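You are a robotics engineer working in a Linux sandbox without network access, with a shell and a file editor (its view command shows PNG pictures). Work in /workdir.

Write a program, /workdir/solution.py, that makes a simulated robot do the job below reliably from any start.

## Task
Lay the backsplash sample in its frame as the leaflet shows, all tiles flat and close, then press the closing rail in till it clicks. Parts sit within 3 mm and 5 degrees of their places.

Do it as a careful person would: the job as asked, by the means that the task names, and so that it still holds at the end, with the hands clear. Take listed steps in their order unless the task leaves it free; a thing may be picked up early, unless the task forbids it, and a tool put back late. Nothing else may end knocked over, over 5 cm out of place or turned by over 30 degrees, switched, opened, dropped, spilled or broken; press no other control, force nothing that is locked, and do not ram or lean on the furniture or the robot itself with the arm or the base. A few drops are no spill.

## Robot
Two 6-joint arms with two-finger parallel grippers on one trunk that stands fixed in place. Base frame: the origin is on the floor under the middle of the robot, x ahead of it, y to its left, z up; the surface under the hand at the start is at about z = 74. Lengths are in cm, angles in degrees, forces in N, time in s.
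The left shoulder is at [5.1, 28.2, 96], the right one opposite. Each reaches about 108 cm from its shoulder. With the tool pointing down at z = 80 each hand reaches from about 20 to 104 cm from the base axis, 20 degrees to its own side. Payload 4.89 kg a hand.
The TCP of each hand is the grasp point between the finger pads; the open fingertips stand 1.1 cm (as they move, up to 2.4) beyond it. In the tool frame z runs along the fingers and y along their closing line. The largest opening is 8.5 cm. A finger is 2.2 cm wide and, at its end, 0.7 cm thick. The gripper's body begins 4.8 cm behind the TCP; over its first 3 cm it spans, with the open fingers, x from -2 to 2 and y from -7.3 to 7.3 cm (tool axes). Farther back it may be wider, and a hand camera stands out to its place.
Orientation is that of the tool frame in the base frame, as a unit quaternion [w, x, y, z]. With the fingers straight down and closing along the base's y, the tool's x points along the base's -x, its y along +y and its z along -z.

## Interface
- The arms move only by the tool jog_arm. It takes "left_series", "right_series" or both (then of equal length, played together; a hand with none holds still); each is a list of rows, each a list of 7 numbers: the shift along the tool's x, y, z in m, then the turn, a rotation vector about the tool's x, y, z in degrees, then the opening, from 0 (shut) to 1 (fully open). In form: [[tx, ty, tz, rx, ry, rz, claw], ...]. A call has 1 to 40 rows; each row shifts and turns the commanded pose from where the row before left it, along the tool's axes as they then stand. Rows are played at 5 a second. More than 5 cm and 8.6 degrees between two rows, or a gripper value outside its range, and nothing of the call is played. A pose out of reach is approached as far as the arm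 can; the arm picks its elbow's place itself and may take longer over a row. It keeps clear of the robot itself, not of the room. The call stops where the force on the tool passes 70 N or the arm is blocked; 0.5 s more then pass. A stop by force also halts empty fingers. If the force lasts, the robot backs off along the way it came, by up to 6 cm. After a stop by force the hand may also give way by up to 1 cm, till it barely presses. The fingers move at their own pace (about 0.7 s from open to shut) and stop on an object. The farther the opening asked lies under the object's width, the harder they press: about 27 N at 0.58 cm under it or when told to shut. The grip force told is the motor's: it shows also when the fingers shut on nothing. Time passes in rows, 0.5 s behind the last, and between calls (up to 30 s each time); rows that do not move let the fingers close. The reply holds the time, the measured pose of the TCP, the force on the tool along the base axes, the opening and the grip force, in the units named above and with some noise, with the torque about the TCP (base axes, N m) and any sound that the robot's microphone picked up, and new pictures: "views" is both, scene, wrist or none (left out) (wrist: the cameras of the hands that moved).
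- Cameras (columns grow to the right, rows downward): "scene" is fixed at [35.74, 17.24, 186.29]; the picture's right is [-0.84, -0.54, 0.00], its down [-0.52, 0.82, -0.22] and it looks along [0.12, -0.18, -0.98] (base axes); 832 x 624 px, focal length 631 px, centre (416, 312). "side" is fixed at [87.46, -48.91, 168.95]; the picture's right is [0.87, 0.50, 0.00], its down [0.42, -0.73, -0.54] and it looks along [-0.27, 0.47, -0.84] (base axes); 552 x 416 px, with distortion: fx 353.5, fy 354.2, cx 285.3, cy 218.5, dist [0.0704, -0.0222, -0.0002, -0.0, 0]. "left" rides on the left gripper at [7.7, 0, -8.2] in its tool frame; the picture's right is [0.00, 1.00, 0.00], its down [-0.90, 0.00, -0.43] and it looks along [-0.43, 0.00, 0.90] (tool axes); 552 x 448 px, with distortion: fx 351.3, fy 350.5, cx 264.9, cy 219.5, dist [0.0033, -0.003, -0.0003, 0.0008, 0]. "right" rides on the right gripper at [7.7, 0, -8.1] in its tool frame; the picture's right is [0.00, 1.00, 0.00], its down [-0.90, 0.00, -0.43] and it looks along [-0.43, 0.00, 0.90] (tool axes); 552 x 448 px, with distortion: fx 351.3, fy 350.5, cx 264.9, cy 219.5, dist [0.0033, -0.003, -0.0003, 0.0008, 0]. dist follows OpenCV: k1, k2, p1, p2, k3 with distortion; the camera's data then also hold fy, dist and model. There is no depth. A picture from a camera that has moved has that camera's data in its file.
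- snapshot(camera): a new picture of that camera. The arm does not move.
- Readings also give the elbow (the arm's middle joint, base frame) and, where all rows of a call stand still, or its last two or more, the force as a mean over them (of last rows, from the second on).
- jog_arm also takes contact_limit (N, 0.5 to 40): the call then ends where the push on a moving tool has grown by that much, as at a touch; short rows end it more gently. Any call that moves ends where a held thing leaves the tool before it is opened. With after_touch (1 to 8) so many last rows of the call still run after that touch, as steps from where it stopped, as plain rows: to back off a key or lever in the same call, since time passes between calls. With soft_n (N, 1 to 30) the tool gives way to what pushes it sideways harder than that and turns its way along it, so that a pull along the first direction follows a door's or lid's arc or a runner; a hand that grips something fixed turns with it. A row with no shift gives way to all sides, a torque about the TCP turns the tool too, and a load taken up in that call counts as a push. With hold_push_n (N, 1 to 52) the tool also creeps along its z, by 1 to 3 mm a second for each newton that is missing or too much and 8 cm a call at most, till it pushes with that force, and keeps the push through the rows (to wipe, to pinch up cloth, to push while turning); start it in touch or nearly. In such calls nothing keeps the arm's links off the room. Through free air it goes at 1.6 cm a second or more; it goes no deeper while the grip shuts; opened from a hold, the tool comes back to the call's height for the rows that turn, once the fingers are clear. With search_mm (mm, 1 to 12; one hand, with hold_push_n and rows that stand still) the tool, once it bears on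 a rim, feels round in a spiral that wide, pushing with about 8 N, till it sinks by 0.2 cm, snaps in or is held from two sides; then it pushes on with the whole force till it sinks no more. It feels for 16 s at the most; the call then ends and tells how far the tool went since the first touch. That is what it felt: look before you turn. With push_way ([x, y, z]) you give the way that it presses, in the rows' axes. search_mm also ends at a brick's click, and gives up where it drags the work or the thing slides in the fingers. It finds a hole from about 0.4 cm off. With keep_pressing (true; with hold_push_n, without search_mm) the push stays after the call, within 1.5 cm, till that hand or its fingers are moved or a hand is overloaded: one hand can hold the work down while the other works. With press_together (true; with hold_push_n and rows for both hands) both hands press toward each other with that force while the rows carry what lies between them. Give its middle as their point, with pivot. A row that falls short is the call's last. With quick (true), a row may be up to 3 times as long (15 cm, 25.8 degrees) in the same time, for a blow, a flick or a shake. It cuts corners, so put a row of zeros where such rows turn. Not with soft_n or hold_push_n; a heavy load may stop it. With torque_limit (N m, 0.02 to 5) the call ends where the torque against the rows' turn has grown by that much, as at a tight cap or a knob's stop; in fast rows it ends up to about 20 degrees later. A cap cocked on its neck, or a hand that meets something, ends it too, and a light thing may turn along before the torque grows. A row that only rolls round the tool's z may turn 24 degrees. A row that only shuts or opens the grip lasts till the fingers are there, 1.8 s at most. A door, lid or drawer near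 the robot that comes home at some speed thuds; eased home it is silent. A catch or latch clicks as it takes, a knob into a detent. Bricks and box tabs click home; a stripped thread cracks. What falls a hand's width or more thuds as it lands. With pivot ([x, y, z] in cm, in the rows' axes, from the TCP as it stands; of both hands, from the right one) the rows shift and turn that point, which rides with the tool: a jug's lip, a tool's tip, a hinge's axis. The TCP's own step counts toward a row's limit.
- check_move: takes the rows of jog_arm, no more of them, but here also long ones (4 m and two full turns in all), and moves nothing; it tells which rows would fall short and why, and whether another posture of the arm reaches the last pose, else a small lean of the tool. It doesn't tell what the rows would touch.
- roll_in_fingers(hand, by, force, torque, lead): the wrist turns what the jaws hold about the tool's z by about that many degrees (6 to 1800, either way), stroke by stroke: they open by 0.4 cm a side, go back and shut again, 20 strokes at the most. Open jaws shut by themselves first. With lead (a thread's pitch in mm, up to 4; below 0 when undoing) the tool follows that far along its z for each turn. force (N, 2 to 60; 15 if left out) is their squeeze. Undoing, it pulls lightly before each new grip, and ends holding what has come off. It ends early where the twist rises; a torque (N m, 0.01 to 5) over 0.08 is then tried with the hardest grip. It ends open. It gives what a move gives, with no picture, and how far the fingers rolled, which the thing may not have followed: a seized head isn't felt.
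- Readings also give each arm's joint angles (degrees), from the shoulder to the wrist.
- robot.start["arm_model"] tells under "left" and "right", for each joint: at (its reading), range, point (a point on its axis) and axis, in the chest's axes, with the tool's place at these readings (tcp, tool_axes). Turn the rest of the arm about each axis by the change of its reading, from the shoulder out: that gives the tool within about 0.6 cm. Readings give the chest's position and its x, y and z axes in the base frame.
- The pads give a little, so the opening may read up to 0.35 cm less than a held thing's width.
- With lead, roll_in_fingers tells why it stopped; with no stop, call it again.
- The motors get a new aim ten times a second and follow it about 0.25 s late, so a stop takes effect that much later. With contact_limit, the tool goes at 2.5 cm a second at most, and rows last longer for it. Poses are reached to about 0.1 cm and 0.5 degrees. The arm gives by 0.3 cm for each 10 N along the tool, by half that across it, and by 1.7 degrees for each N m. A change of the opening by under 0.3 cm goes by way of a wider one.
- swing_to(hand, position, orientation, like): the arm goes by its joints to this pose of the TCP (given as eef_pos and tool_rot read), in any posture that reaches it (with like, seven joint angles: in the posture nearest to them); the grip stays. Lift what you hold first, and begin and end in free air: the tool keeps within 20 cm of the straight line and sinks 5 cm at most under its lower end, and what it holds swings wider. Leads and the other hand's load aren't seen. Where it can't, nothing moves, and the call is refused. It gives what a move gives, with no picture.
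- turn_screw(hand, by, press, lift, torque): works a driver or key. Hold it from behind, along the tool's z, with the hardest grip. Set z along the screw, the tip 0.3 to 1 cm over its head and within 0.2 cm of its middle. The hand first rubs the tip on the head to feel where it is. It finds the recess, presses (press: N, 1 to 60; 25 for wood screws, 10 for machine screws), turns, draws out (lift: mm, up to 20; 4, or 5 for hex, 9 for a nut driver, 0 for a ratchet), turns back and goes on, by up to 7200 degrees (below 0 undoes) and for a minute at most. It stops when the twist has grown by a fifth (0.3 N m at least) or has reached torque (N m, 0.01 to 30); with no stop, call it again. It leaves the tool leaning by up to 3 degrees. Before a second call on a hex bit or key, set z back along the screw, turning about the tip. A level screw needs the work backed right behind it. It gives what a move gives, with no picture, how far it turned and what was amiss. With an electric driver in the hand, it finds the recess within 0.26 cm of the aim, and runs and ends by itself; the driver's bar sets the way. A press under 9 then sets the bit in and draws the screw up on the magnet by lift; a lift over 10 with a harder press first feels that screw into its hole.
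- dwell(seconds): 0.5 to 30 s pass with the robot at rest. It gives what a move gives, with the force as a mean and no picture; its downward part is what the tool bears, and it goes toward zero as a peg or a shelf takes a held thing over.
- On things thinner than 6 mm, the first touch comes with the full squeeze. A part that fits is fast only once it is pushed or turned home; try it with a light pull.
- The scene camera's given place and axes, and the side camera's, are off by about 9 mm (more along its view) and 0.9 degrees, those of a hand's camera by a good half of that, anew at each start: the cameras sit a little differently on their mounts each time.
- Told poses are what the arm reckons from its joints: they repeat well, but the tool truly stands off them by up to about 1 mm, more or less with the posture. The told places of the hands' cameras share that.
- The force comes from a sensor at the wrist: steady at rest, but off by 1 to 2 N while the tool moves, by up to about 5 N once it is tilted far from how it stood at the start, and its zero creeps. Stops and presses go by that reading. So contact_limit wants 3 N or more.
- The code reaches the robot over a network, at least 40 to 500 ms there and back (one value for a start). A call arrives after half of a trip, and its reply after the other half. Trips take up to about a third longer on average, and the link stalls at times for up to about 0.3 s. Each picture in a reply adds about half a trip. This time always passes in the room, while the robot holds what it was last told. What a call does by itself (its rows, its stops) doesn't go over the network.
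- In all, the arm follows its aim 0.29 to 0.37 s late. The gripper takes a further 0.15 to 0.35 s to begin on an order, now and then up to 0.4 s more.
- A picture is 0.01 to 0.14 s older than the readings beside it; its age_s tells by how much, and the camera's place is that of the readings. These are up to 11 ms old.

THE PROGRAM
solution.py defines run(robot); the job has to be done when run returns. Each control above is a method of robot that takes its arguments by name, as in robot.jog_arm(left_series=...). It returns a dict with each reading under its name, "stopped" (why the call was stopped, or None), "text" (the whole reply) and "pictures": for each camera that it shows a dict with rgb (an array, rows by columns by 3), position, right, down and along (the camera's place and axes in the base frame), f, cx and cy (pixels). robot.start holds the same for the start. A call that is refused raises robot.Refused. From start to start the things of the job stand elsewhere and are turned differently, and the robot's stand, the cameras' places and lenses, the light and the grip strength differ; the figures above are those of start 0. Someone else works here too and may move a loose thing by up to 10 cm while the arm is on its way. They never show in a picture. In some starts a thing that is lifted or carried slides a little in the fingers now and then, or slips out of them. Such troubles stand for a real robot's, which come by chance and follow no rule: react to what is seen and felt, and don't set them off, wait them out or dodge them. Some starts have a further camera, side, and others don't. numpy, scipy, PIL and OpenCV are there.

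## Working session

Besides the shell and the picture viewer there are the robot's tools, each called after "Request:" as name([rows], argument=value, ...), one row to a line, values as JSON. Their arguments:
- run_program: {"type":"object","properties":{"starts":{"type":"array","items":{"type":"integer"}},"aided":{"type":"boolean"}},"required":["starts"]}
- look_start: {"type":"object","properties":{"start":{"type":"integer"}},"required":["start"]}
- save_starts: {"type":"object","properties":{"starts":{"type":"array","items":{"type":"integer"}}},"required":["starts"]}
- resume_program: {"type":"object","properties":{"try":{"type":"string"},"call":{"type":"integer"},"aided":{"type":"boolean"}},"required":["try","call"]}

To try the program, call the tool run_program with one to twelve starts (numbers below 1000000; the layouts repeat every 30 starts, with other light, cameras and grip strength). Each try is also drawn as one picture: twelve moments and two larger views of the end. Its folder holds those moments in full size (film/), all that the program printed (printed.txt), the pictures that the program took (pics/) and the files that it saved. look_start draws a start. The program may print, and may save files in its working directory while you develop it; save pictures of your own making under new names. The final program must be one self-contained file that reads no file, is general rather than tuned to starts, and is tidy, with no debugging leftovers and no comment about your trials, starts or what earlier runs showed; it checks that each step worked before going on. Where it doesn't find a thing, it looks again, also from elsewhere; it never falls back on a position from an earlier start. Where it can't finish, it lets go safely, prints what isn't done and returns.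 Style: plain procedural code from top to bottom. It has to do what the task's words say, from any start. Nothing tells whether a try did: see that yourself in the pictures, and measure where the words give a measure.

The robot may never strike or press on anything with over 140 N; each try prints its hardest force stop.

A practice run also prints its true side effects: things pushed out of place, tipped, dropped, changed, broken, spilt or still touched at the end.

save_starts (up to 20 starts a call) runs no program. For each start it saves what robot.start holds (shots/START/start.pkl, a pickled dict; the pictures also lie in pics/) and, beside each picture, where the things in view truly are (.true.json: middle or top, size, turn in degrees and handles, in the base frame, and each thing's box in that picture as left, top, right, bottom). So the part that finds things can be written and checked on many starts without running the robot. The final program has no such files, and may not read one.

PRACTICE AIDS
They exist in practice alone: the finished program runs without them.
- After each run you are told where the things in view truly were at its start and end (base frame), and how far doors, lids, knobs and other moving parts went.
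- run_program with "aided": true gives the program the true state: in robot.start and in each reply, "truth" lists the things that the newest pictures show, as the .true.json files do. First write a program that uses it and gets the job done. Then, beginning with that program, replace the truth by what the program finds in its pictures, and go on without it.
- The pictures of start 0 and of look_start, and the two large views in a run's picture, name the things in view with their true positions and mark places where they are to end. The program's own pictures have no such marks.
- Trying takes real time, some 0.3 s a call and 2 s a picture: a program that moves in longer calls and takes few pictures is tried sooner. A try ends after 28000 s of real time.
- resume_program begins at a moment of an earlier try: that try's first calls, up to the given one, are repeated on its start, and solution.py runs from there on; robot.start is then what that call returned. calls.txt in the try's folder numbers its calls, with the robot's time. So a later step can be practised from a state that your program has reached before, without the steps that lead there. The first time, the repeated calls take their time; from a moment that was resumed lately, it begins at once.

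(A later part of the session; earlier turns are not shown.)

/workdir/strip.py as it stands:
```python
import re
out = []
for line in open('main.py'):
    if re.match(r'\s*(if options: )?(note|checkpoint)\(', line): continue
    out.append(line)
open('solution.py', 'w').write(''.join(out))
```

View /workdir/pics/a.png

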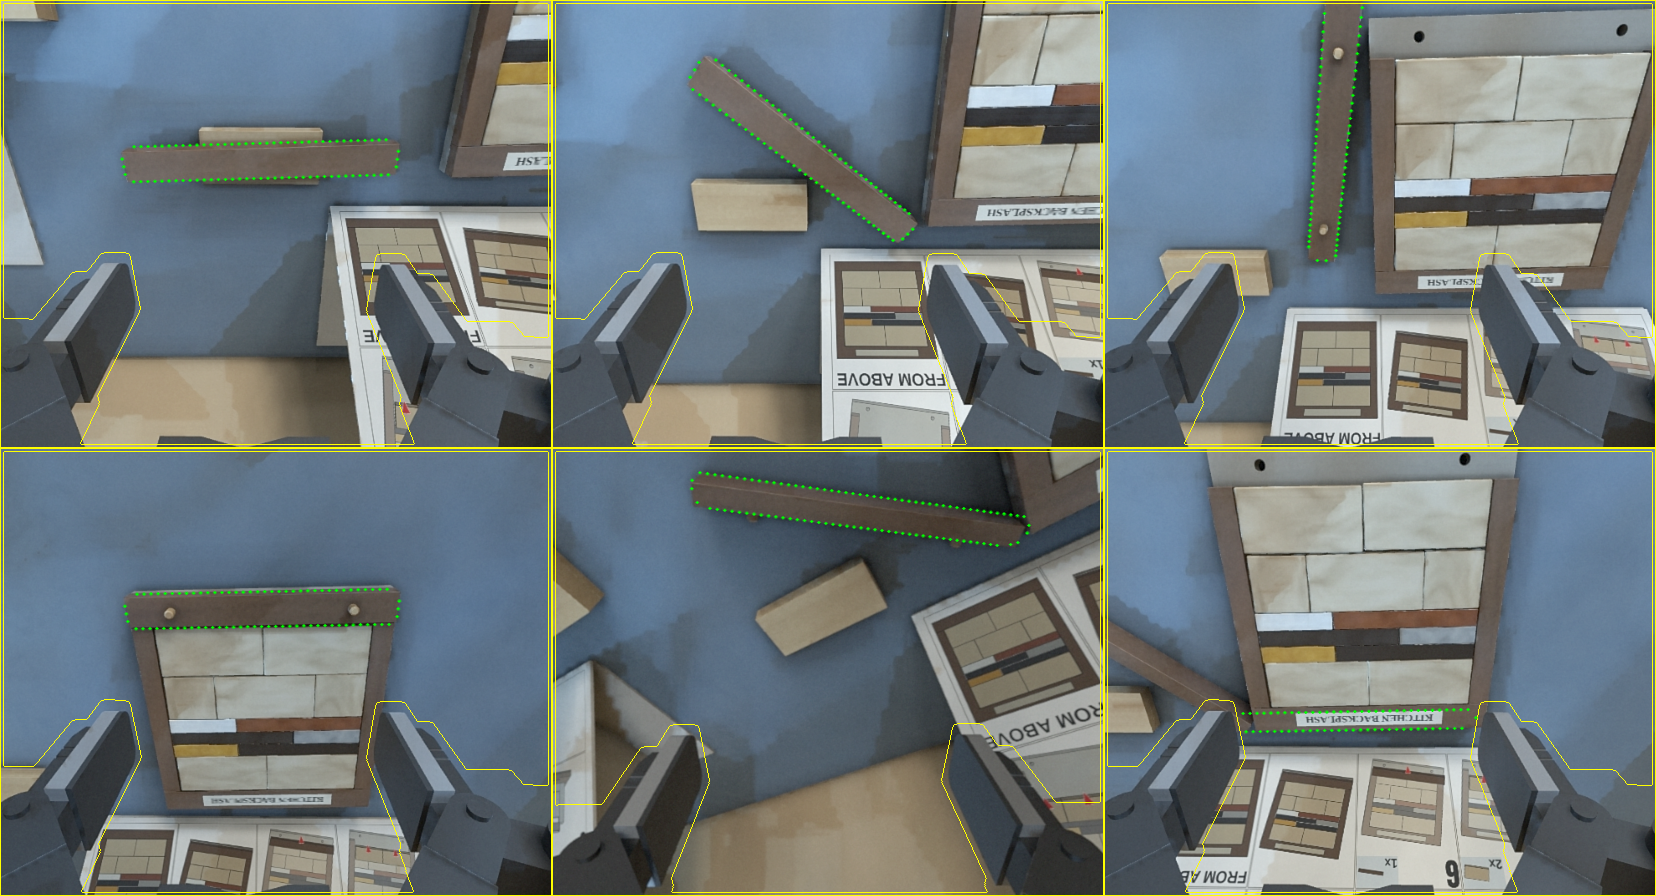

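```bash
cd /workdir && ls && cat build.sh && wc -l src/* && cat x6.py x6p.py
```

```text
build.sh
cal.pkl
chk.py
cl.py
dev_tail.py
devlib.py
err.py
exp.py
faint.pkl
feat.pkl
geo.py
leaf.py
main.py
ov.py
pics
rooms.pkl
runs
shots
show.py
solution.py
src
src_v1
start0
strip.py
sub.py
sv.py
t1.py
t10.py
t11.py
t12.py
t13.py
t14.py
t15.py
t16.py
t17.py
t18.py
t19.py
t2.py
t20.py
t21.py
t22.py
t23.py
t24.py
t25.py
t26.py
t27.py
t28.py
t29.py
t3.py
t30.py
t31.py
t32.py
t33.py
t34.py
t35.py
t36.py
t37.py
t38.py
t39.py
t4.py
t40.py
t41.py
t42.py
t43.py
t44.py
t45.py
t46.py
t47.py
t48.py
t49.py
t5.py
t6.py
t7.py
t8.py
t9.py
tr.py
truth.py
x1.py
x2.py
x22.npy
x3.py
x4.py
x5.py
x6.py
x6p.py
#!/bin/bash
# build.sh [final | experiment-file]
cd /workdir; cat src/[a-y]_*.py > main.py
if [ "$1" = final ]; then python3 strip.py; else cat main.py dev_tail.py $1 > solution.py; fi
  143 src/a_geometry.py
  367 src/b_vision.py
  176 src/c_arms.py
  331 src/d_finding.py
  224 src/e_picking.py
  170 src/f_laying.py
   56 src/g_run.py
 1467 total

def drop(job, place, share):
    for attempt in range(6):
        try:
            if fetch(job, place): break
        except Lost as lost: recover(job, place.kind, lost.args[0])
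    else: raise Stuck('not fetched')
    held, hand = job.held, job.held.hand
    _, turn = min(ways_to_lay(job, hand, np.linalg.inv(held.pose), place))
    way = line(hand, job.aim[hand], job.frame @ place.pose @ flat_pose(0, -0.05, CARRY - FLOOR + 0.7, turn) @ np.linalg.inv(held.pose), 3.0)
    if share: play(job, hand, way[:int(share * len(way))])
    last, job.held = held_pose(job), None
    set_fingers(job, hand, held.size[1] + 0.8); rise(job, hand, 3); look(job, hand)
    note('DROPPED', share, last[:3, 3], [(t['centre'], t['yaw'], t['tilt']) for t in DEV.calls[-1].get('truth', []) if kind_of(t['name']) == place.kind])
    recover(job, place.kind, last)
def experiment(robot):
    job = restored(robot, RUN, CALL)
    for share in SHARES: drop(job, PLACES[13], share)
    carry_on(job)
RUN, CALL, SHARES = '027_start302', 332, (0, 0.25, 0.6, 1.0)
```

```bash
cd /workdir && cat src/a_geometry.py src/b_vision.py
```

```text
"""Lay the backsplash sample in its frame and press the closing rail in.

Lengths are in cm, angles in degrees, forces in N. A pose is a 4x4 matrix. The frame's own axes are u (to the
right as the leaflet draws it) and v (toward the label). A part's own origin is the middle of its underside.
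"""
from collections import Counter
from contextlib import suppress
from types import SimpleNamespace

import cv2
import numpy as np
from scipy import ndimage
from scipy.optimize import linprog
from scipy.spatial.transform import Rotation

HANDS = ("left", "right")
TABLE = 74.0

# The frame: board, header, two side walls and label, each a box given by its low and its high corner.
FLOOR, WALL_TOP, FIELD = 1.38, 2.7, 10.03
FRAME = np.array([[(-12, -12.9, 0), (12, 12.9, FLOOR)],
                  [(-12, FIELD, FLOOR), (12, 12.9, WALL_TOP)],
                  [(-12, -FIELD, FLOOR), (-FIELD, FIELD, WALL_TOP)],
                  [(FIELD, -FIELD, FLOOR), (12, FIELD, WALL_TOP)],
                  [(-7.56, 10.68, FLOOR), (7.56, 12.36, WALL_TOP)]])

SIZE = {"stone": (9.98, 4.98, 1.2), "square": (4.98, 4.98, 1.2), "black": (12.98, 1.63, 1.2),
        "copper": (12.98, 1.63, 1.2), "amber": (6.98, 1.63, 1.2), "slate": (6.98, 1.63, 1.2),
        "pearl": (6.98, 1.63, 1.2), "rail": (24, 2.8, 1.6)}

# Weights on log red, green and blue that make a part stand out brighter than the blue table and its shadows.
LIGHT, WARM, DARK, BROWN = (1.2, 0, -0.2), (0.8, 0, -0.7), (0, 0, -1.0), (1.8, -1.5, 0)
TINT = {"stone": LIGHT, "square": LIGHT, "slate": LIGHT, "pearl": LIGHT,
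        "amber": WARM, "copper": WARM, "rail": WARM, "black": DARK}

# Each kind's log red over the table's, log red - green and log blue - red; and the edge score of a clear find.
COLOUR = {"stone": (0.66, 0.05, -0.2), "square": (0.7, 0.05, -0.2), "black": (-0.7, 0, 0.05),
          "copper": (0.2, 0.46, -0.72), "amber": (0.6, 0.24, -0.96), "slate": (0.4, -0.08, 0.15),
          "pearl": (0.86, -0.07, 0.12), "rail": (0.26, 0.16, -0.28)}
CLEAREST = {"stone": 0.9, "square": 0.9, "black": 0.7, "copper": 0.75, "amber": 0.85, "slate": 0.7, "pearl": 0.85,
            "rail": 0.5}
PEGS, RAIL_FOOT = 0.9, 1.6
HOLDER = np.array([(-5.5, -2.5, -RAIL_FOOT), (5.5, 2.5, 0)])

# The leaflet's rows from the label on, each from left to right.
PATTERN = (("stone", "stone"), ("black", "amber"), ("slate", "black"), ("copper", "pearl"),
           ("square", "stone", "square"), ("stone", "stone"))
JOINT = 0.015


# ---------------------------------------------------------------- poses

def make_pose(position=(0, 0, 0), turn=(0, 0, 0)):
    pose = np.eye(4)
    pose[:3, :3] = Rotation.from_rotvec(turn, degrees=True).as_matrix()
    pose[:3, 3] = position
    return pose


def flat_pose(x, y, z, yaw):
    return make_pose((x, y, z), (0, 0, yaw))


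def moved(pose, step):
    """The pose after a shift (step[:3]) and a turn (step[3:]) along its own axes."""
    return pose @ make_pose(step[:3], step[3:])


def shifted(pose, shift):
    """The pose after a shift along the base axes."""
    return make_pose(shift) @ pose


def step_between(a, b):
    local = np.linalg.inv(a) @ b
    return np.r_[local[:3, 3], Rotation.from_matrix(local[:3, :3]).as_rotvec(degrees=True)]


def apply(pose, points):
    return np.asarray(points, float) @ pose[:3, :3].T + pose[:3, 3]


def yaw_of(pose):
    return np.degrees(np.arctan2(-pose[0, 1], pose[1, 1]))


def wrap(angle, period=360):
    return (angle + period / 2) % period - period / 2


def tool_down(position, yaw, lean=0):
    """Fingers down. At yaw 0 the camera is on the robot's side; lean swings the fingertips away from it."""
    return flat_pose(*position, yaw) @ make_pose(turn=(0, 180 - lean, 0))


def tip_depth(opening):
    """How far the fingertips stand beyond the TCP."""
    return np.interp(opening, (0, 2.5, 3.85, 5.1, 5.9, 7.25, 8.5), (2.38, 2.37, 2.24, 2.04, 1.87, 1.52, 1.08))


def make_part(kind, pose, **more):
    return SimpleNamespace(kind=kind, size=SIZE[kind], pose=pose, **more)


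def body_of(part):
    length, width, height = part.size
    return np.array([[(-length / 2, -width / 2, 0), (length / 2, width / 2, height)]])


def corners(box):
    return np.array([(x, y, z) for x in box[:, 0] for y in box[:, 1] for z in box[:, 2]])


def distance_to(points, pose, box):
    """Level distance from points to a box's footprint; below zero inside it."""
    local = apply(np.linalg.inv(pose), points)[..., :2]
    out = np.maximum(box[0, :2] - local, local - box[1, :2])
    return np.linalg.norm(np.maximum(out, 0), axis=-1) + np.minimum(out.max(-1), 0)


def list_places():
    """Each part in laying order, with its pose in the frame and whether it closes a row."""
    places, v = [], FIELD
    for row in PATTERN:
        u, width = -FIELD, SIZE[row[0]][1]
        v -= JOINT + width
        for index, kind in enumerate(row):
            length, last = SIZE[kind][0], index == len(row) - 1
            middle = FIELD - length / 2 if last else u + length / 2
            places.append(make_part(kind, flat_pose(middle, v + width / 2, FLOOR, 0), last=last))
            u += length
    return places + [make_part("rail", flat_pose(0, -11.5, FLOOR, 0), last=False)]


PLACES = list_places()


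def obstacles(job):
    """The frame and all known parts, as (boxes, pose)."""
    return ([(FRAME, job.frame)] + [(body_of(part), job.frame @ part.pose) for part in job.laid]
            + [(body_of(part), part.pose) for part in job.loose])


# ---------------------------------------------------------------- pictures

def tool_pose(reading, hand):
    w, x, y, z = reading[hand + "_tool_rot"]
    return make_pose(reading[hand + "_eef_pos"], Rotation.from_quat((x, y, z, w)).as_rotvec(degrees=True))


def told_mount(reading, hand):
    picture = reading["pictures"][hand]
    axes = Rotation.from_matrix(np.array([picture[k] for k in ("right", "down", "along")]).T)
    return np.linalg.inv(tool_pose(reading, hand)) @ make_pose(picture["position"], axes.as_rotvec(degrees=True))


def make_view(reading, hand, mounts):
    """A hand camera's picture with all that is needed to measure in it. mounts is shared and refined later."""
    picture = reading["pictures"][hand]
    log = np.log(cv2.GaussianBlur(np.asarray(picture["rgb"], np.float32), (0, 0), 0.7) + 12)
    return {"hand": hand, "mounts": mounts, "tool": tool_pose(reading, hand), "opening": reading[hand + "_width"],
            "log": log, "focal": (picture["f"], picture.get("fy", picture["f"])),
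            "centre": (picture["cx"], picture["cy"]), "dist": picture.get("dist", np.zeros(5))}


def camera_of(view):
    return view["tool"] @ view["mounts"][view["hand"]]


def project(view, points, camera=None):
    camera = camera_of(view) if camera is None else camera
    local = (points - camera[:3, 3]) @ camera[:3, :3]
    ray = np.clip(local[..., :2] / np.maximum(local[..., 2:], 0.5), -2, 2)
    a, b = ray[..., 0], ray[..., 1]
    k1, k2, p1, p2, k3 = view["dist"]
    r = a * a + b * b
    gain = 1 + r * (k1 + r * (k2 + r * k3))
    bent = np.stack([a * gain + 2 * p1 * a * b + p2 * (r + 2 * a * a),
                     b * gain + 2 * p2 * a * b + p1 * (r + 2 * b * b)], -1)
    return bent * view["focal"] + view["centre"]


def sample(image, pixels):
    pixels = np.asarray(pixels, np.float32)
    sheet = pixels.reshape(-1, pixels.shape[-2], 2)
    return cv2.remap(image, sheet, None, cv2.INTER_LINEAR).reshape(pixels.shape[:-1] + image.shape[2:])


def unhidden(view, margin=5):
    """1 where the picture shows the scene, 0 on the hand's own fingers and along the border."""
    half, tip = view["opening"] / 2, tip_depth(view["opening"])
    mask = np.zeros(view["log"].shape[:2], np.float32)
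    mask[4:-4, 4:-4] = 1
    for side in (-1, 1):
        for box in ([(-1.1, half, tip - 3.8), (1.1, half + 0.7, tip)],
                    [(-0.8, half, tip - 3.5), (0.8, half + 1.4, tip - 0.7)],
                    [(-1.4, half, tip - 6.0), (1.4, half + 2.0, tip - 3.5)],
                    [(-1.4, half, tip - 6.5), (1.4, half + 4.5, tip - 4.0)]):
            outline = project(view, apply(view["tool"], corners(np.array(box)) * (1, side, 1)))
            outline = cv2.convexHull(np.round(outline).astype(np.int32))
            cv2.fillConvexPoly(mask, outline, 0)
            cv2.polylines(mask, [outline], True, 0, 2 * margin)
    return mask


# ---------------------------------------------------------------- fitting boxes to the edges in pictures

def make_shape(boxes, tint=None, outline=True, rims=False, margin=5):
    """What to look for: the boxes' outline, the rims of their tops, or both; brighter in tint than their
    surroundings, or with any contrast; and no nearer to the fingers than margin px."""
    return SimpleNamespace(boxes=boxes, tint=tint, outline=outline, rims=rims, margin=margin)


FRAME_OUTLINE = make_shape(FRAME[:4], BROWN, margin=25)
FRAME_RIMS = make_shape(FRAME, outline=False, rims=True, margin=8)


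def blocked(eye, points, boxes):
    """Which points a box hides from the eye (all in the boxes' axes)."""
    way = points - eye + 1e-9
    hits = (boxes[:, :, None] + np.array([0.02, -0.02])[:, None, None] - eye) / way
    enter, leave = hits.min(1).max(-1), hits.max(1).min(-1)
    return ((enter < leave) & (enter < 1) & (leave > 0)).any(0)


def outline_points(view, shape, pose, others=(), spacing=7):
    """Points on a shape's visible edges: their place, outward normal in the picture, and edge number."""
    eye = camera_of(view)[:3, 3]
    local_eye = apply(np.linalg.inv(pose), eye)
    points, alongs, outs, numbers = [], [], [], []
    for index, box in enumerate(shape.boxes):
        facing = np.array([local_eye < box[0], local_eye > box[1]])
        for axis in range(3):
            a, b = (axis + 1) % 3, (axis + 2) % 3
            for i, j in ((0, 0), (0, 1), (1, 0), (1, 1)):
                on_top = (a, i) == (2, 1) or (b, j) == (2, 1)
                if not ((shape.rims and on_top) or (shape.outline and facing[i, a] != facing[j, b])):
                    continue
                ends = box.copy()
                ends[:, a], ends[:, b] = box[i, a], box[j, b]
                count = int(np.linalg.norm(np.diff(project(view, apply(pose, ends)), axis=0)) / spacing)
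                share = (np.arange(1, count) / max(count, 1))[:, None]
                points += list(ends[0] + share * (ends[1] - ends[0]))
                alongs += [np.eye(3)[axis]] * len(share)
                out = np.eye(3)[a] * (2 * i - 1) + np.eye(3)[b] * (2 * j - 1)
                outs += [out * (1, 1, not on_top)] * len(share)
                numbers += [12 * index + 4 * axis + 2 * i + j] * len(share)
    if not points:
        return np.zeros((0, 3)), np.zeros((0, 2)), np.zeros(0, int)
    points, numbers = np.array(points), np.array(numbers)
    world = apply(pose, points)
    pixels = project(view, world)
    along = project(view, apply(pose, points + 0.01 * np.array(alongs))) - pixels
    out = project(view, apply(pose, points + 0.01 * np.array(outs))) - pixels
    normals = along[:, ::-1] * (1, -1) / (np.linalg.norm(along, axis=1, keepdims=True) + 1e-12)
    normals *= np.sign((normals * out).sum(1, keepdims=True))
    seen = (sample(unhidden(view, shape.margin), pixels) > 0.99) & ~blocked(local_eye, points, shape.boxes)
    for other_boxes, other_pose in others:
        into = np.linalg.inv(other_pose)
        seen &= ~blocked(apply(into, eye), apply(into, world), other_boxes)
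    return points[seen], normals[seen], numbers[seen]


def edge_profiles(view, pixels, normals, reach, tint):
    """Edge strength from -reach to reach px along each normal, in steps of half a pixel."""
    across = np.arange(-2 * reach - 2, 2 * reach + 3) / 2
    spots = pixels[:, None] + across[:, None] * normals[:, None]
    along = normals[:, None, ::-1] * (1, -1)
    colours = np.mean([sample(view["log"], spots + k * along) for k in range(-3, 4)], 0)
    fall = (colours[:, :-4] - colours[:, 4:]) / 2
    strength = np.linalg.norm(fall, axis=2) / 1.5 if tint is None else np.maximum(fall @ tint, 0)
    return strength * sample(unhidden(view, 1), spots[:, 2:-2])


def nearest_edges(profiles, reach):
    """The offset of the best edge in each profile, and its strength (0 where there is none)."""
    offsets = np.arange(-2 * reach + 1, 2 * reach) / 2
    before, here, after = profiles[:, :-2], profiles[:, 1:-1], profiles[:, 2:]
    peaks = here * ((here >= before) & (here > after) & (here > 0.02))
    best = np.arange(len(here)), np.argmax(peaks * np.exp(-(offsets / reach) ** 2), 1)
    bend = np.minimum(before[best] - 2 * here[best] + after[best], -1e-6)
    return offsets[best[1]] + np.clip((before[best] - after[best]) / bend / 4, -0.25, 0.25), peaks[best]


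def search_pose(views, shape, pose, steps, others=()):
    """Of the poses that the given steps lead to, the one whose outline lies on the most edges."""
    score = np.zeros(len(steps))
    for view in views:
        points, normals, _ = outline_points(view, shape, pose, others, spacing=10)
        if not len(points):
            continue
        pixels = project(view, apply(pose, points))
        rates = [((project(view, apply(moved(pose, 0.01 * e), points)) - pixels) * normals).sum(1) * 100
                 for e in np.eye(6)]
        offsets = steps @ np.array(rates)
        reach = int(np.abs(offsets).max()) + 2
        profiles = edge_profiles(view, pixels, normals, reach, shape.tint)
        profiles = ndimage.gaussian_filter1d(profiles / (profiles + 0.08), 2, axis=1)
        score += profiles[np.arange(len(points)), np.round(2 * (offsets + reach)).astype(int)].sum(1)
    return moved(pose, steps[np.argmax(score)])


def step_grid(*spans):
    """All steps on a grid; each span is (axis, limit, pitch)."""
    values = [np.zeros(1)] * 6
    for axis, limit, pitch in spans:
        values[axis] = np.arange(-round(limit / pitch), round(limit / pitch) + 1) * pitch
    return np.stack(np.meshgrid(*values), -1).reshape(-1, 6)


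def solve(marks, pose, slack, step, scale):
    """The step of the pose (first six) and of the camera mount (last six) that lays points on their marks."""
    def misfit(x):
        there = moved(pose, x[:6])
        return np.concatenate([((project(view, apply(there, points), moved(camera_of(view), x[6:])) - found)
                                * normals).sum(1) for view, points, found, normals, _ in marks])

    free = np.flatnonzero(slack)
    weight = np.concatenate([mark[4] for mark in marks])
    step = step.copy()
    for _ in range(4):
        error = misfit(step)
        rates = np.array([(misfit(step + 1e-3 * np.eye(12)[k]) - error) * 1e3 for k in free])
        weighted = rates * weight / (1 + (error / scale) ** 2)
        prior = 1 / slack[free] ** 2
        step[free] -= np.linalg.solve(weighted @ rates.T + np.diag(prior), weighted @ error + prior * step[free])
    return step, misfit(step)


def fit_pose(views, shape, pose, slack, reaches=(5, 3, 2, 2), others=()):
    """Refine a pose on the pictures' edges. slack tells how far each of its six axes may be off; with six more
    values the camera's mount is refined too. Returns the pose and, for each edge, how much of it was found."""
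    slack = np.r_[slack, np.zeros(12 - len(slack))]
    step, support = np.zeros(12), {}
    for reach in reaches:
        now = moved(pose, step[:6])
        marks, numbers = [], []
        for view in views:
            points, normals, number = outline_points(view, shape, now, others)
            if len(points):
                pixels = project(view, apply(now, points))
                profiles = edge_profiles(view, pixels, normals, reach + 1, shape.tint)
                offsets, strength = nearest_edges(profiles, reach + 1)
                marks.append((view, points, pixels + offsets[:, None] * normals, normals, strength / (strength + 0.06)))
                numbers.append(number)
        if not marks:
            return pose, {}
        step, error = solve(marks, pose, slack, step, max(0.6, reach / 4))
        if slack[6:].any():
            mounts, hand = views[0]["mounts"], views[0]["hand"]
            mounts[hand], step[6:] = moved(mounts[hand], step[6:]), 0
        good = (np.abs(error) < 1.3) & (np.concatenate([mark[4] for mark in marks]) > 0.3)
        numbers = np.concatenate(numbers)
        support = {k: (good[numbers == k].sum(), (numbers == k).sum()) for k in np.unique(numbers)}
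    return moved(pose, step[:6]), support


def share_found(support):
    found, sought = np.sum([(0, 0), *support.values()], 0)
    return found / max(sought, 4)


def found_both_ways(support, least):
    """The share found of the edges along x, or of those along y if that is less. Under least points don't count."""
    counts = [np.sum([(0, 0)] + [count for edge, count in support.items() if edge % 12 // 4 == axis], 0)
              for axis in (0, 1)]
    return min([found / sought for found, sought in counts if sought >= least], default=1.0)


def best_both_ways(support):
    """The share found of the best edge along x, or of the best along y if that is less."""
    return min(max([found / sought for edge, (found, sought) in support.items()
                    if edge % 12 // 4 == axis and sought >= 2], default=1.0) for axis in (0, 1))


# ---------------------------------------------------------------- finding things on the table

def table_grid(low, high, pitch):
    return np.stack(np.meshgrid(np.arange(low[0], high[0], pitch), np.arange(low[1], high[1], pitch),
                                indexing="ij"), -1)


def from_above(view, grid, z, margin=5):
    """The picture laid onto the level plane at height z, and how much each cell of it can be trusted."""
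    points = np.concatenate([grid, np.full(grid.shape[:2] + (1,), z)], -1)
    pixels = project(view, points)
    ray = camera_of(view)[:3, 3] - points
    sharpness = (ray[..., 2] / (ray ** 2).sum(-1) * 46) ** 2 * (ray[..., 2] > 0.5 * np.linalg.norm(ray, axis=-1))
    return sample(view["log"], pixels), ((sample(unhidden(view, margin), pixels) > 0.99) * sharpness).astype("f")


def frame_guesses(views, grid):
    """Likely poses of the frame: where its U of brown walls matches best, in each quarter turn."""
    pitch = grid[1, 0, 0] - grid[0, 0, 0]
    total, trust = 0, 1e-3
    for view in views:
        colours, weight = from_above(view, grid, TABLE + WALL_TOP, 25)
        total, trust = total + weight * np.clip(colours[..., 0] - colours[..., 1], -0.2, 0.35), trust + weight
    redness = total / trust
    seen = (trust > 0.01).astype("f")
    around = cv2.GaussianBlur(redness * seen, (0, 0), 3 / pitch) / (cv2.GaussianBlur(seen, (0, 0), 3 / pitch) + 1e-3)
    redness = (np.clip(redness - around, -0.12, 0.12) * seen).astype("f")
    patch = table_grid((-20, -20), (20.01, 20.01), pitch)
    patch = np.concatenate([patch, np.zeros(patch.shape[:2] + (1,))], -1)
    found = []
    for yaw in range(0, 360, 4):
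        gap = np.min([distance_to(patch, flat_pose(0, 0, 0, yaw), box) for box in FRAME[1:4]], 0)
        wall, beside = gap < 0.1, (gap > 0.6) & (gap < 2.5)
        match = cv2.filter2D(redness, -1, (wall / wall.sum() - beside / beside.sum()).astype("f"),
                             borderType=cv2.BORDER_CONSTANT)
        found.append((match.max(), yaw, grid[np.unravel_index(match.argmax(), match.shape)]))
    guesses = []
    for match, yaw, place in sorted(found, key=lambda item: -item[0]):
        if all(abs(wrap(yaw - yaw_of(pose))) > 45 for pose in guesses):
            guesses.append(flat_pose(*place, TABLE, yaw))
    return guesses[:4]


def fit_frame_roughly(view, pose, others=()):
    """The frame in one picture from a camera whose mount may still be off."""
    steps = step_grid((0, 2.4, 0.15), (1, 2.4, 0.15), (2, 1.0, 0.5), (5, 4, 1))
    pose = search_pose([view], FRAME_OUTLINE, pose, steps, others)
    return fit_pose([view], FRAME_OUTLINE, pose, (1, 1, 1, 0.5, 0.5, 2), (8, 6, 4, 3), others)


def frame_evidence(views, pose):
    """How many points on the frame's edges the pictures show."""
    return sum(good for view in views for good, _ in fit_frame_roughly(view, pose)[1].values())


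def calibrate(views, far_views, pose):
    """Refine a hand camera's mount from pictures of the frame taken with the hand turned different ways."""
    marks = []
    points = np.vstack([corners(box) for box in FRAME[:2]])
    for view in views:
        seen, support = fit_frame_roughly(view, pose)
        for normal in np.eye(2):
            marks.append((view, points, project(view, apply(seen, points)), np.tile(normal, (len(points), 1)),
                          np.full(len(points), share_found(support) ** 4)))
    slack = np.array([2, 2, 0, 0, 0, 3, 0.6, 0.6, 0.6, 0.4, 0.4, 0.4])
    step, _ = solve(marks, pose, slack, np.zeros(12), 10)
    mounts, hand = views[0]["mounts"], views[0]["hand"]
    mounts[hand] = moved(mounts[hand], step[6:])
    pose, _ = fit_pose(views, FRAME_OUTLINE, moved(pose, step[:6]), slack, (8, 5, 4, 3))
    return fit_pose(views + far_views, FRAME_RIMS, pose, slack / 2, (4, 3, 2, 2))


def edge_maps(views, grid, heights, tints):
    """The pictures' mean gradients in each tint, at the height of a part's top. And for each picture: the cells that
    it shows, what changes there at the height of the part's foot, and the way to the eye."""
    pitch = grid[1, 0, 0] - grid[0, 0, 0]
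    tops, trust, feet = 0, 0.02, []
    for view in views:
        (foot, weight), (top, top_weight) = (from_above(view, grid, z) for z in heights)
        weight = cv2.erode(np.minimum(weight, top_weight), np.ones((5, 5)))[..., None, None]
        foot, top = (cv2.GaussianBlur(colours, (0, 0), 0.18 / pitch) @ np.float32(tints).T for colours in (foot, top))
        foot, top = (weight * np.stack(np.gradient(shades, pitch, axis=(0, 1)), -1) for shades in (foot, top))
        tops, trust = tops + top, trust + weight
        for seen in ndimage.find_objects(np.uint8(weight[..., 0, 0] > 0)):
            feet.append((seen, foot[seen] - top[seen], np.float32(camera_of(view)[:2, 3] - grid[seen])))
    for seen, change, _ in feet:
        change /= trust[seen]
    return tops / trust, feet


def outline_guesses(views, grid, kinds, foot, count=12, any_contrast=False, faint=False):
    """For each kind, the places where four edges of its size and contrast close a rectangle: (score, pose).
    The search for faint outlines also counts weak edges, and is not put off by strong ones that cross them."""
    pitch = grid[1, 0, 0] - grid[0, 0, 0]
    tints = sorted({TINT[kind] for kind in kinds})
    tops, feet = edge_maps(views, grid, (foot, foot + SIZE[kinds[0]][2]), tints)
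    side = int(np.hypot(*grid.shape[:2])) + 2
    best = {kind: np.zeros(grid.shape[:2] + (2,), "f") for kind in kinds}
    for yaw in range(0, 180, 3):
        turn = cv2.getRotationMatrix2D(((grid.shape[1] - 1) / 2, (grid.shape[0] - 1) / 2), -yaw, 1)
        turn[:, 2] += (side - grid.shape[1]) / 2, (side - grid.shape[0]) / 2
        falls = []
        for angle in np.radians(yaw + np.array([0, 90, 180, 270])):
            normal, slope = np.float32([np.cos(angle), np.sin(angle)]), tops.copy()
            for seen, change, eye in feet:
                slope[seen] += change * (eye @ normal > 0)[..., None, None]
            fall = -(slope[..., 0] * normal[0] + slope[..., 1] * normal[1])
            if faint:
                edges = np.tanh(np.maximum(fall, 0) / 0.25) * (fall ** 2 / ((slope ** 2).sum(-1) + 1e-6)) ** 4
            else:
                edges = np.tanh(fall / 0.7)
            falls.append(cv2.warpAffine(edges, turn, (side, side)).reshape(side, side, -1))
        for kind in kinds:
            length, width = np.array(SIZE[kind][:2]) / pitch
            sides = []
            for k, fall in enumerate(falls):
                span, away = (width, length / 2) if k % 2 == 0 else (length, width / 2)
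                box = (int(span * 0.85) | 1, 1)[::1 if k % 2 == 0 else -1]
                shift = np.float32([(1, 0, away * (0, 1, 0, -1)[k]), (0, 1, away * (1, 0, -1, 0)[k])])
                edge = cv2.blur(fall[..., tints.index(TINT[kind])], box)
                sides.append(cv2.warpAffine(np.abs(edge) if any_contrast else edge, shift, (side, side),
                                            flags=cv2.INTER_LINEAR | cv2.WARP_INVERSE_MAP))
            score = cv2.warpAffine(0.6 * np.mean(sides, 0) + 0.4 * np.min(sides, 0), turn, grid.shape[1::-1],
                                   flags=cv2.INTER_LINEAR | cv2.WARP_INVERSE_MAP)
            better = score > best[kind][..., 0]
            best[kind][better] = np.stack([score[better], np.full(better.sum(), yaw)], -1)
    guesses = {}
    for kind, table in best.items():
        peaks = (table[..., 0] == ndimage.maximum_filter(table[..., 0], int(2.5 / pitch))) & (table[..., 0] > 0.2)
        order = np.argsort(-table[peaks][:, 0])[:count]
        guesses[kind] = [(score, flat_pose(*place, foot, yaw))
                         for (score, yaw), place in zip(table[peaks][order], grid[peaks][order])]
    return guesses
```

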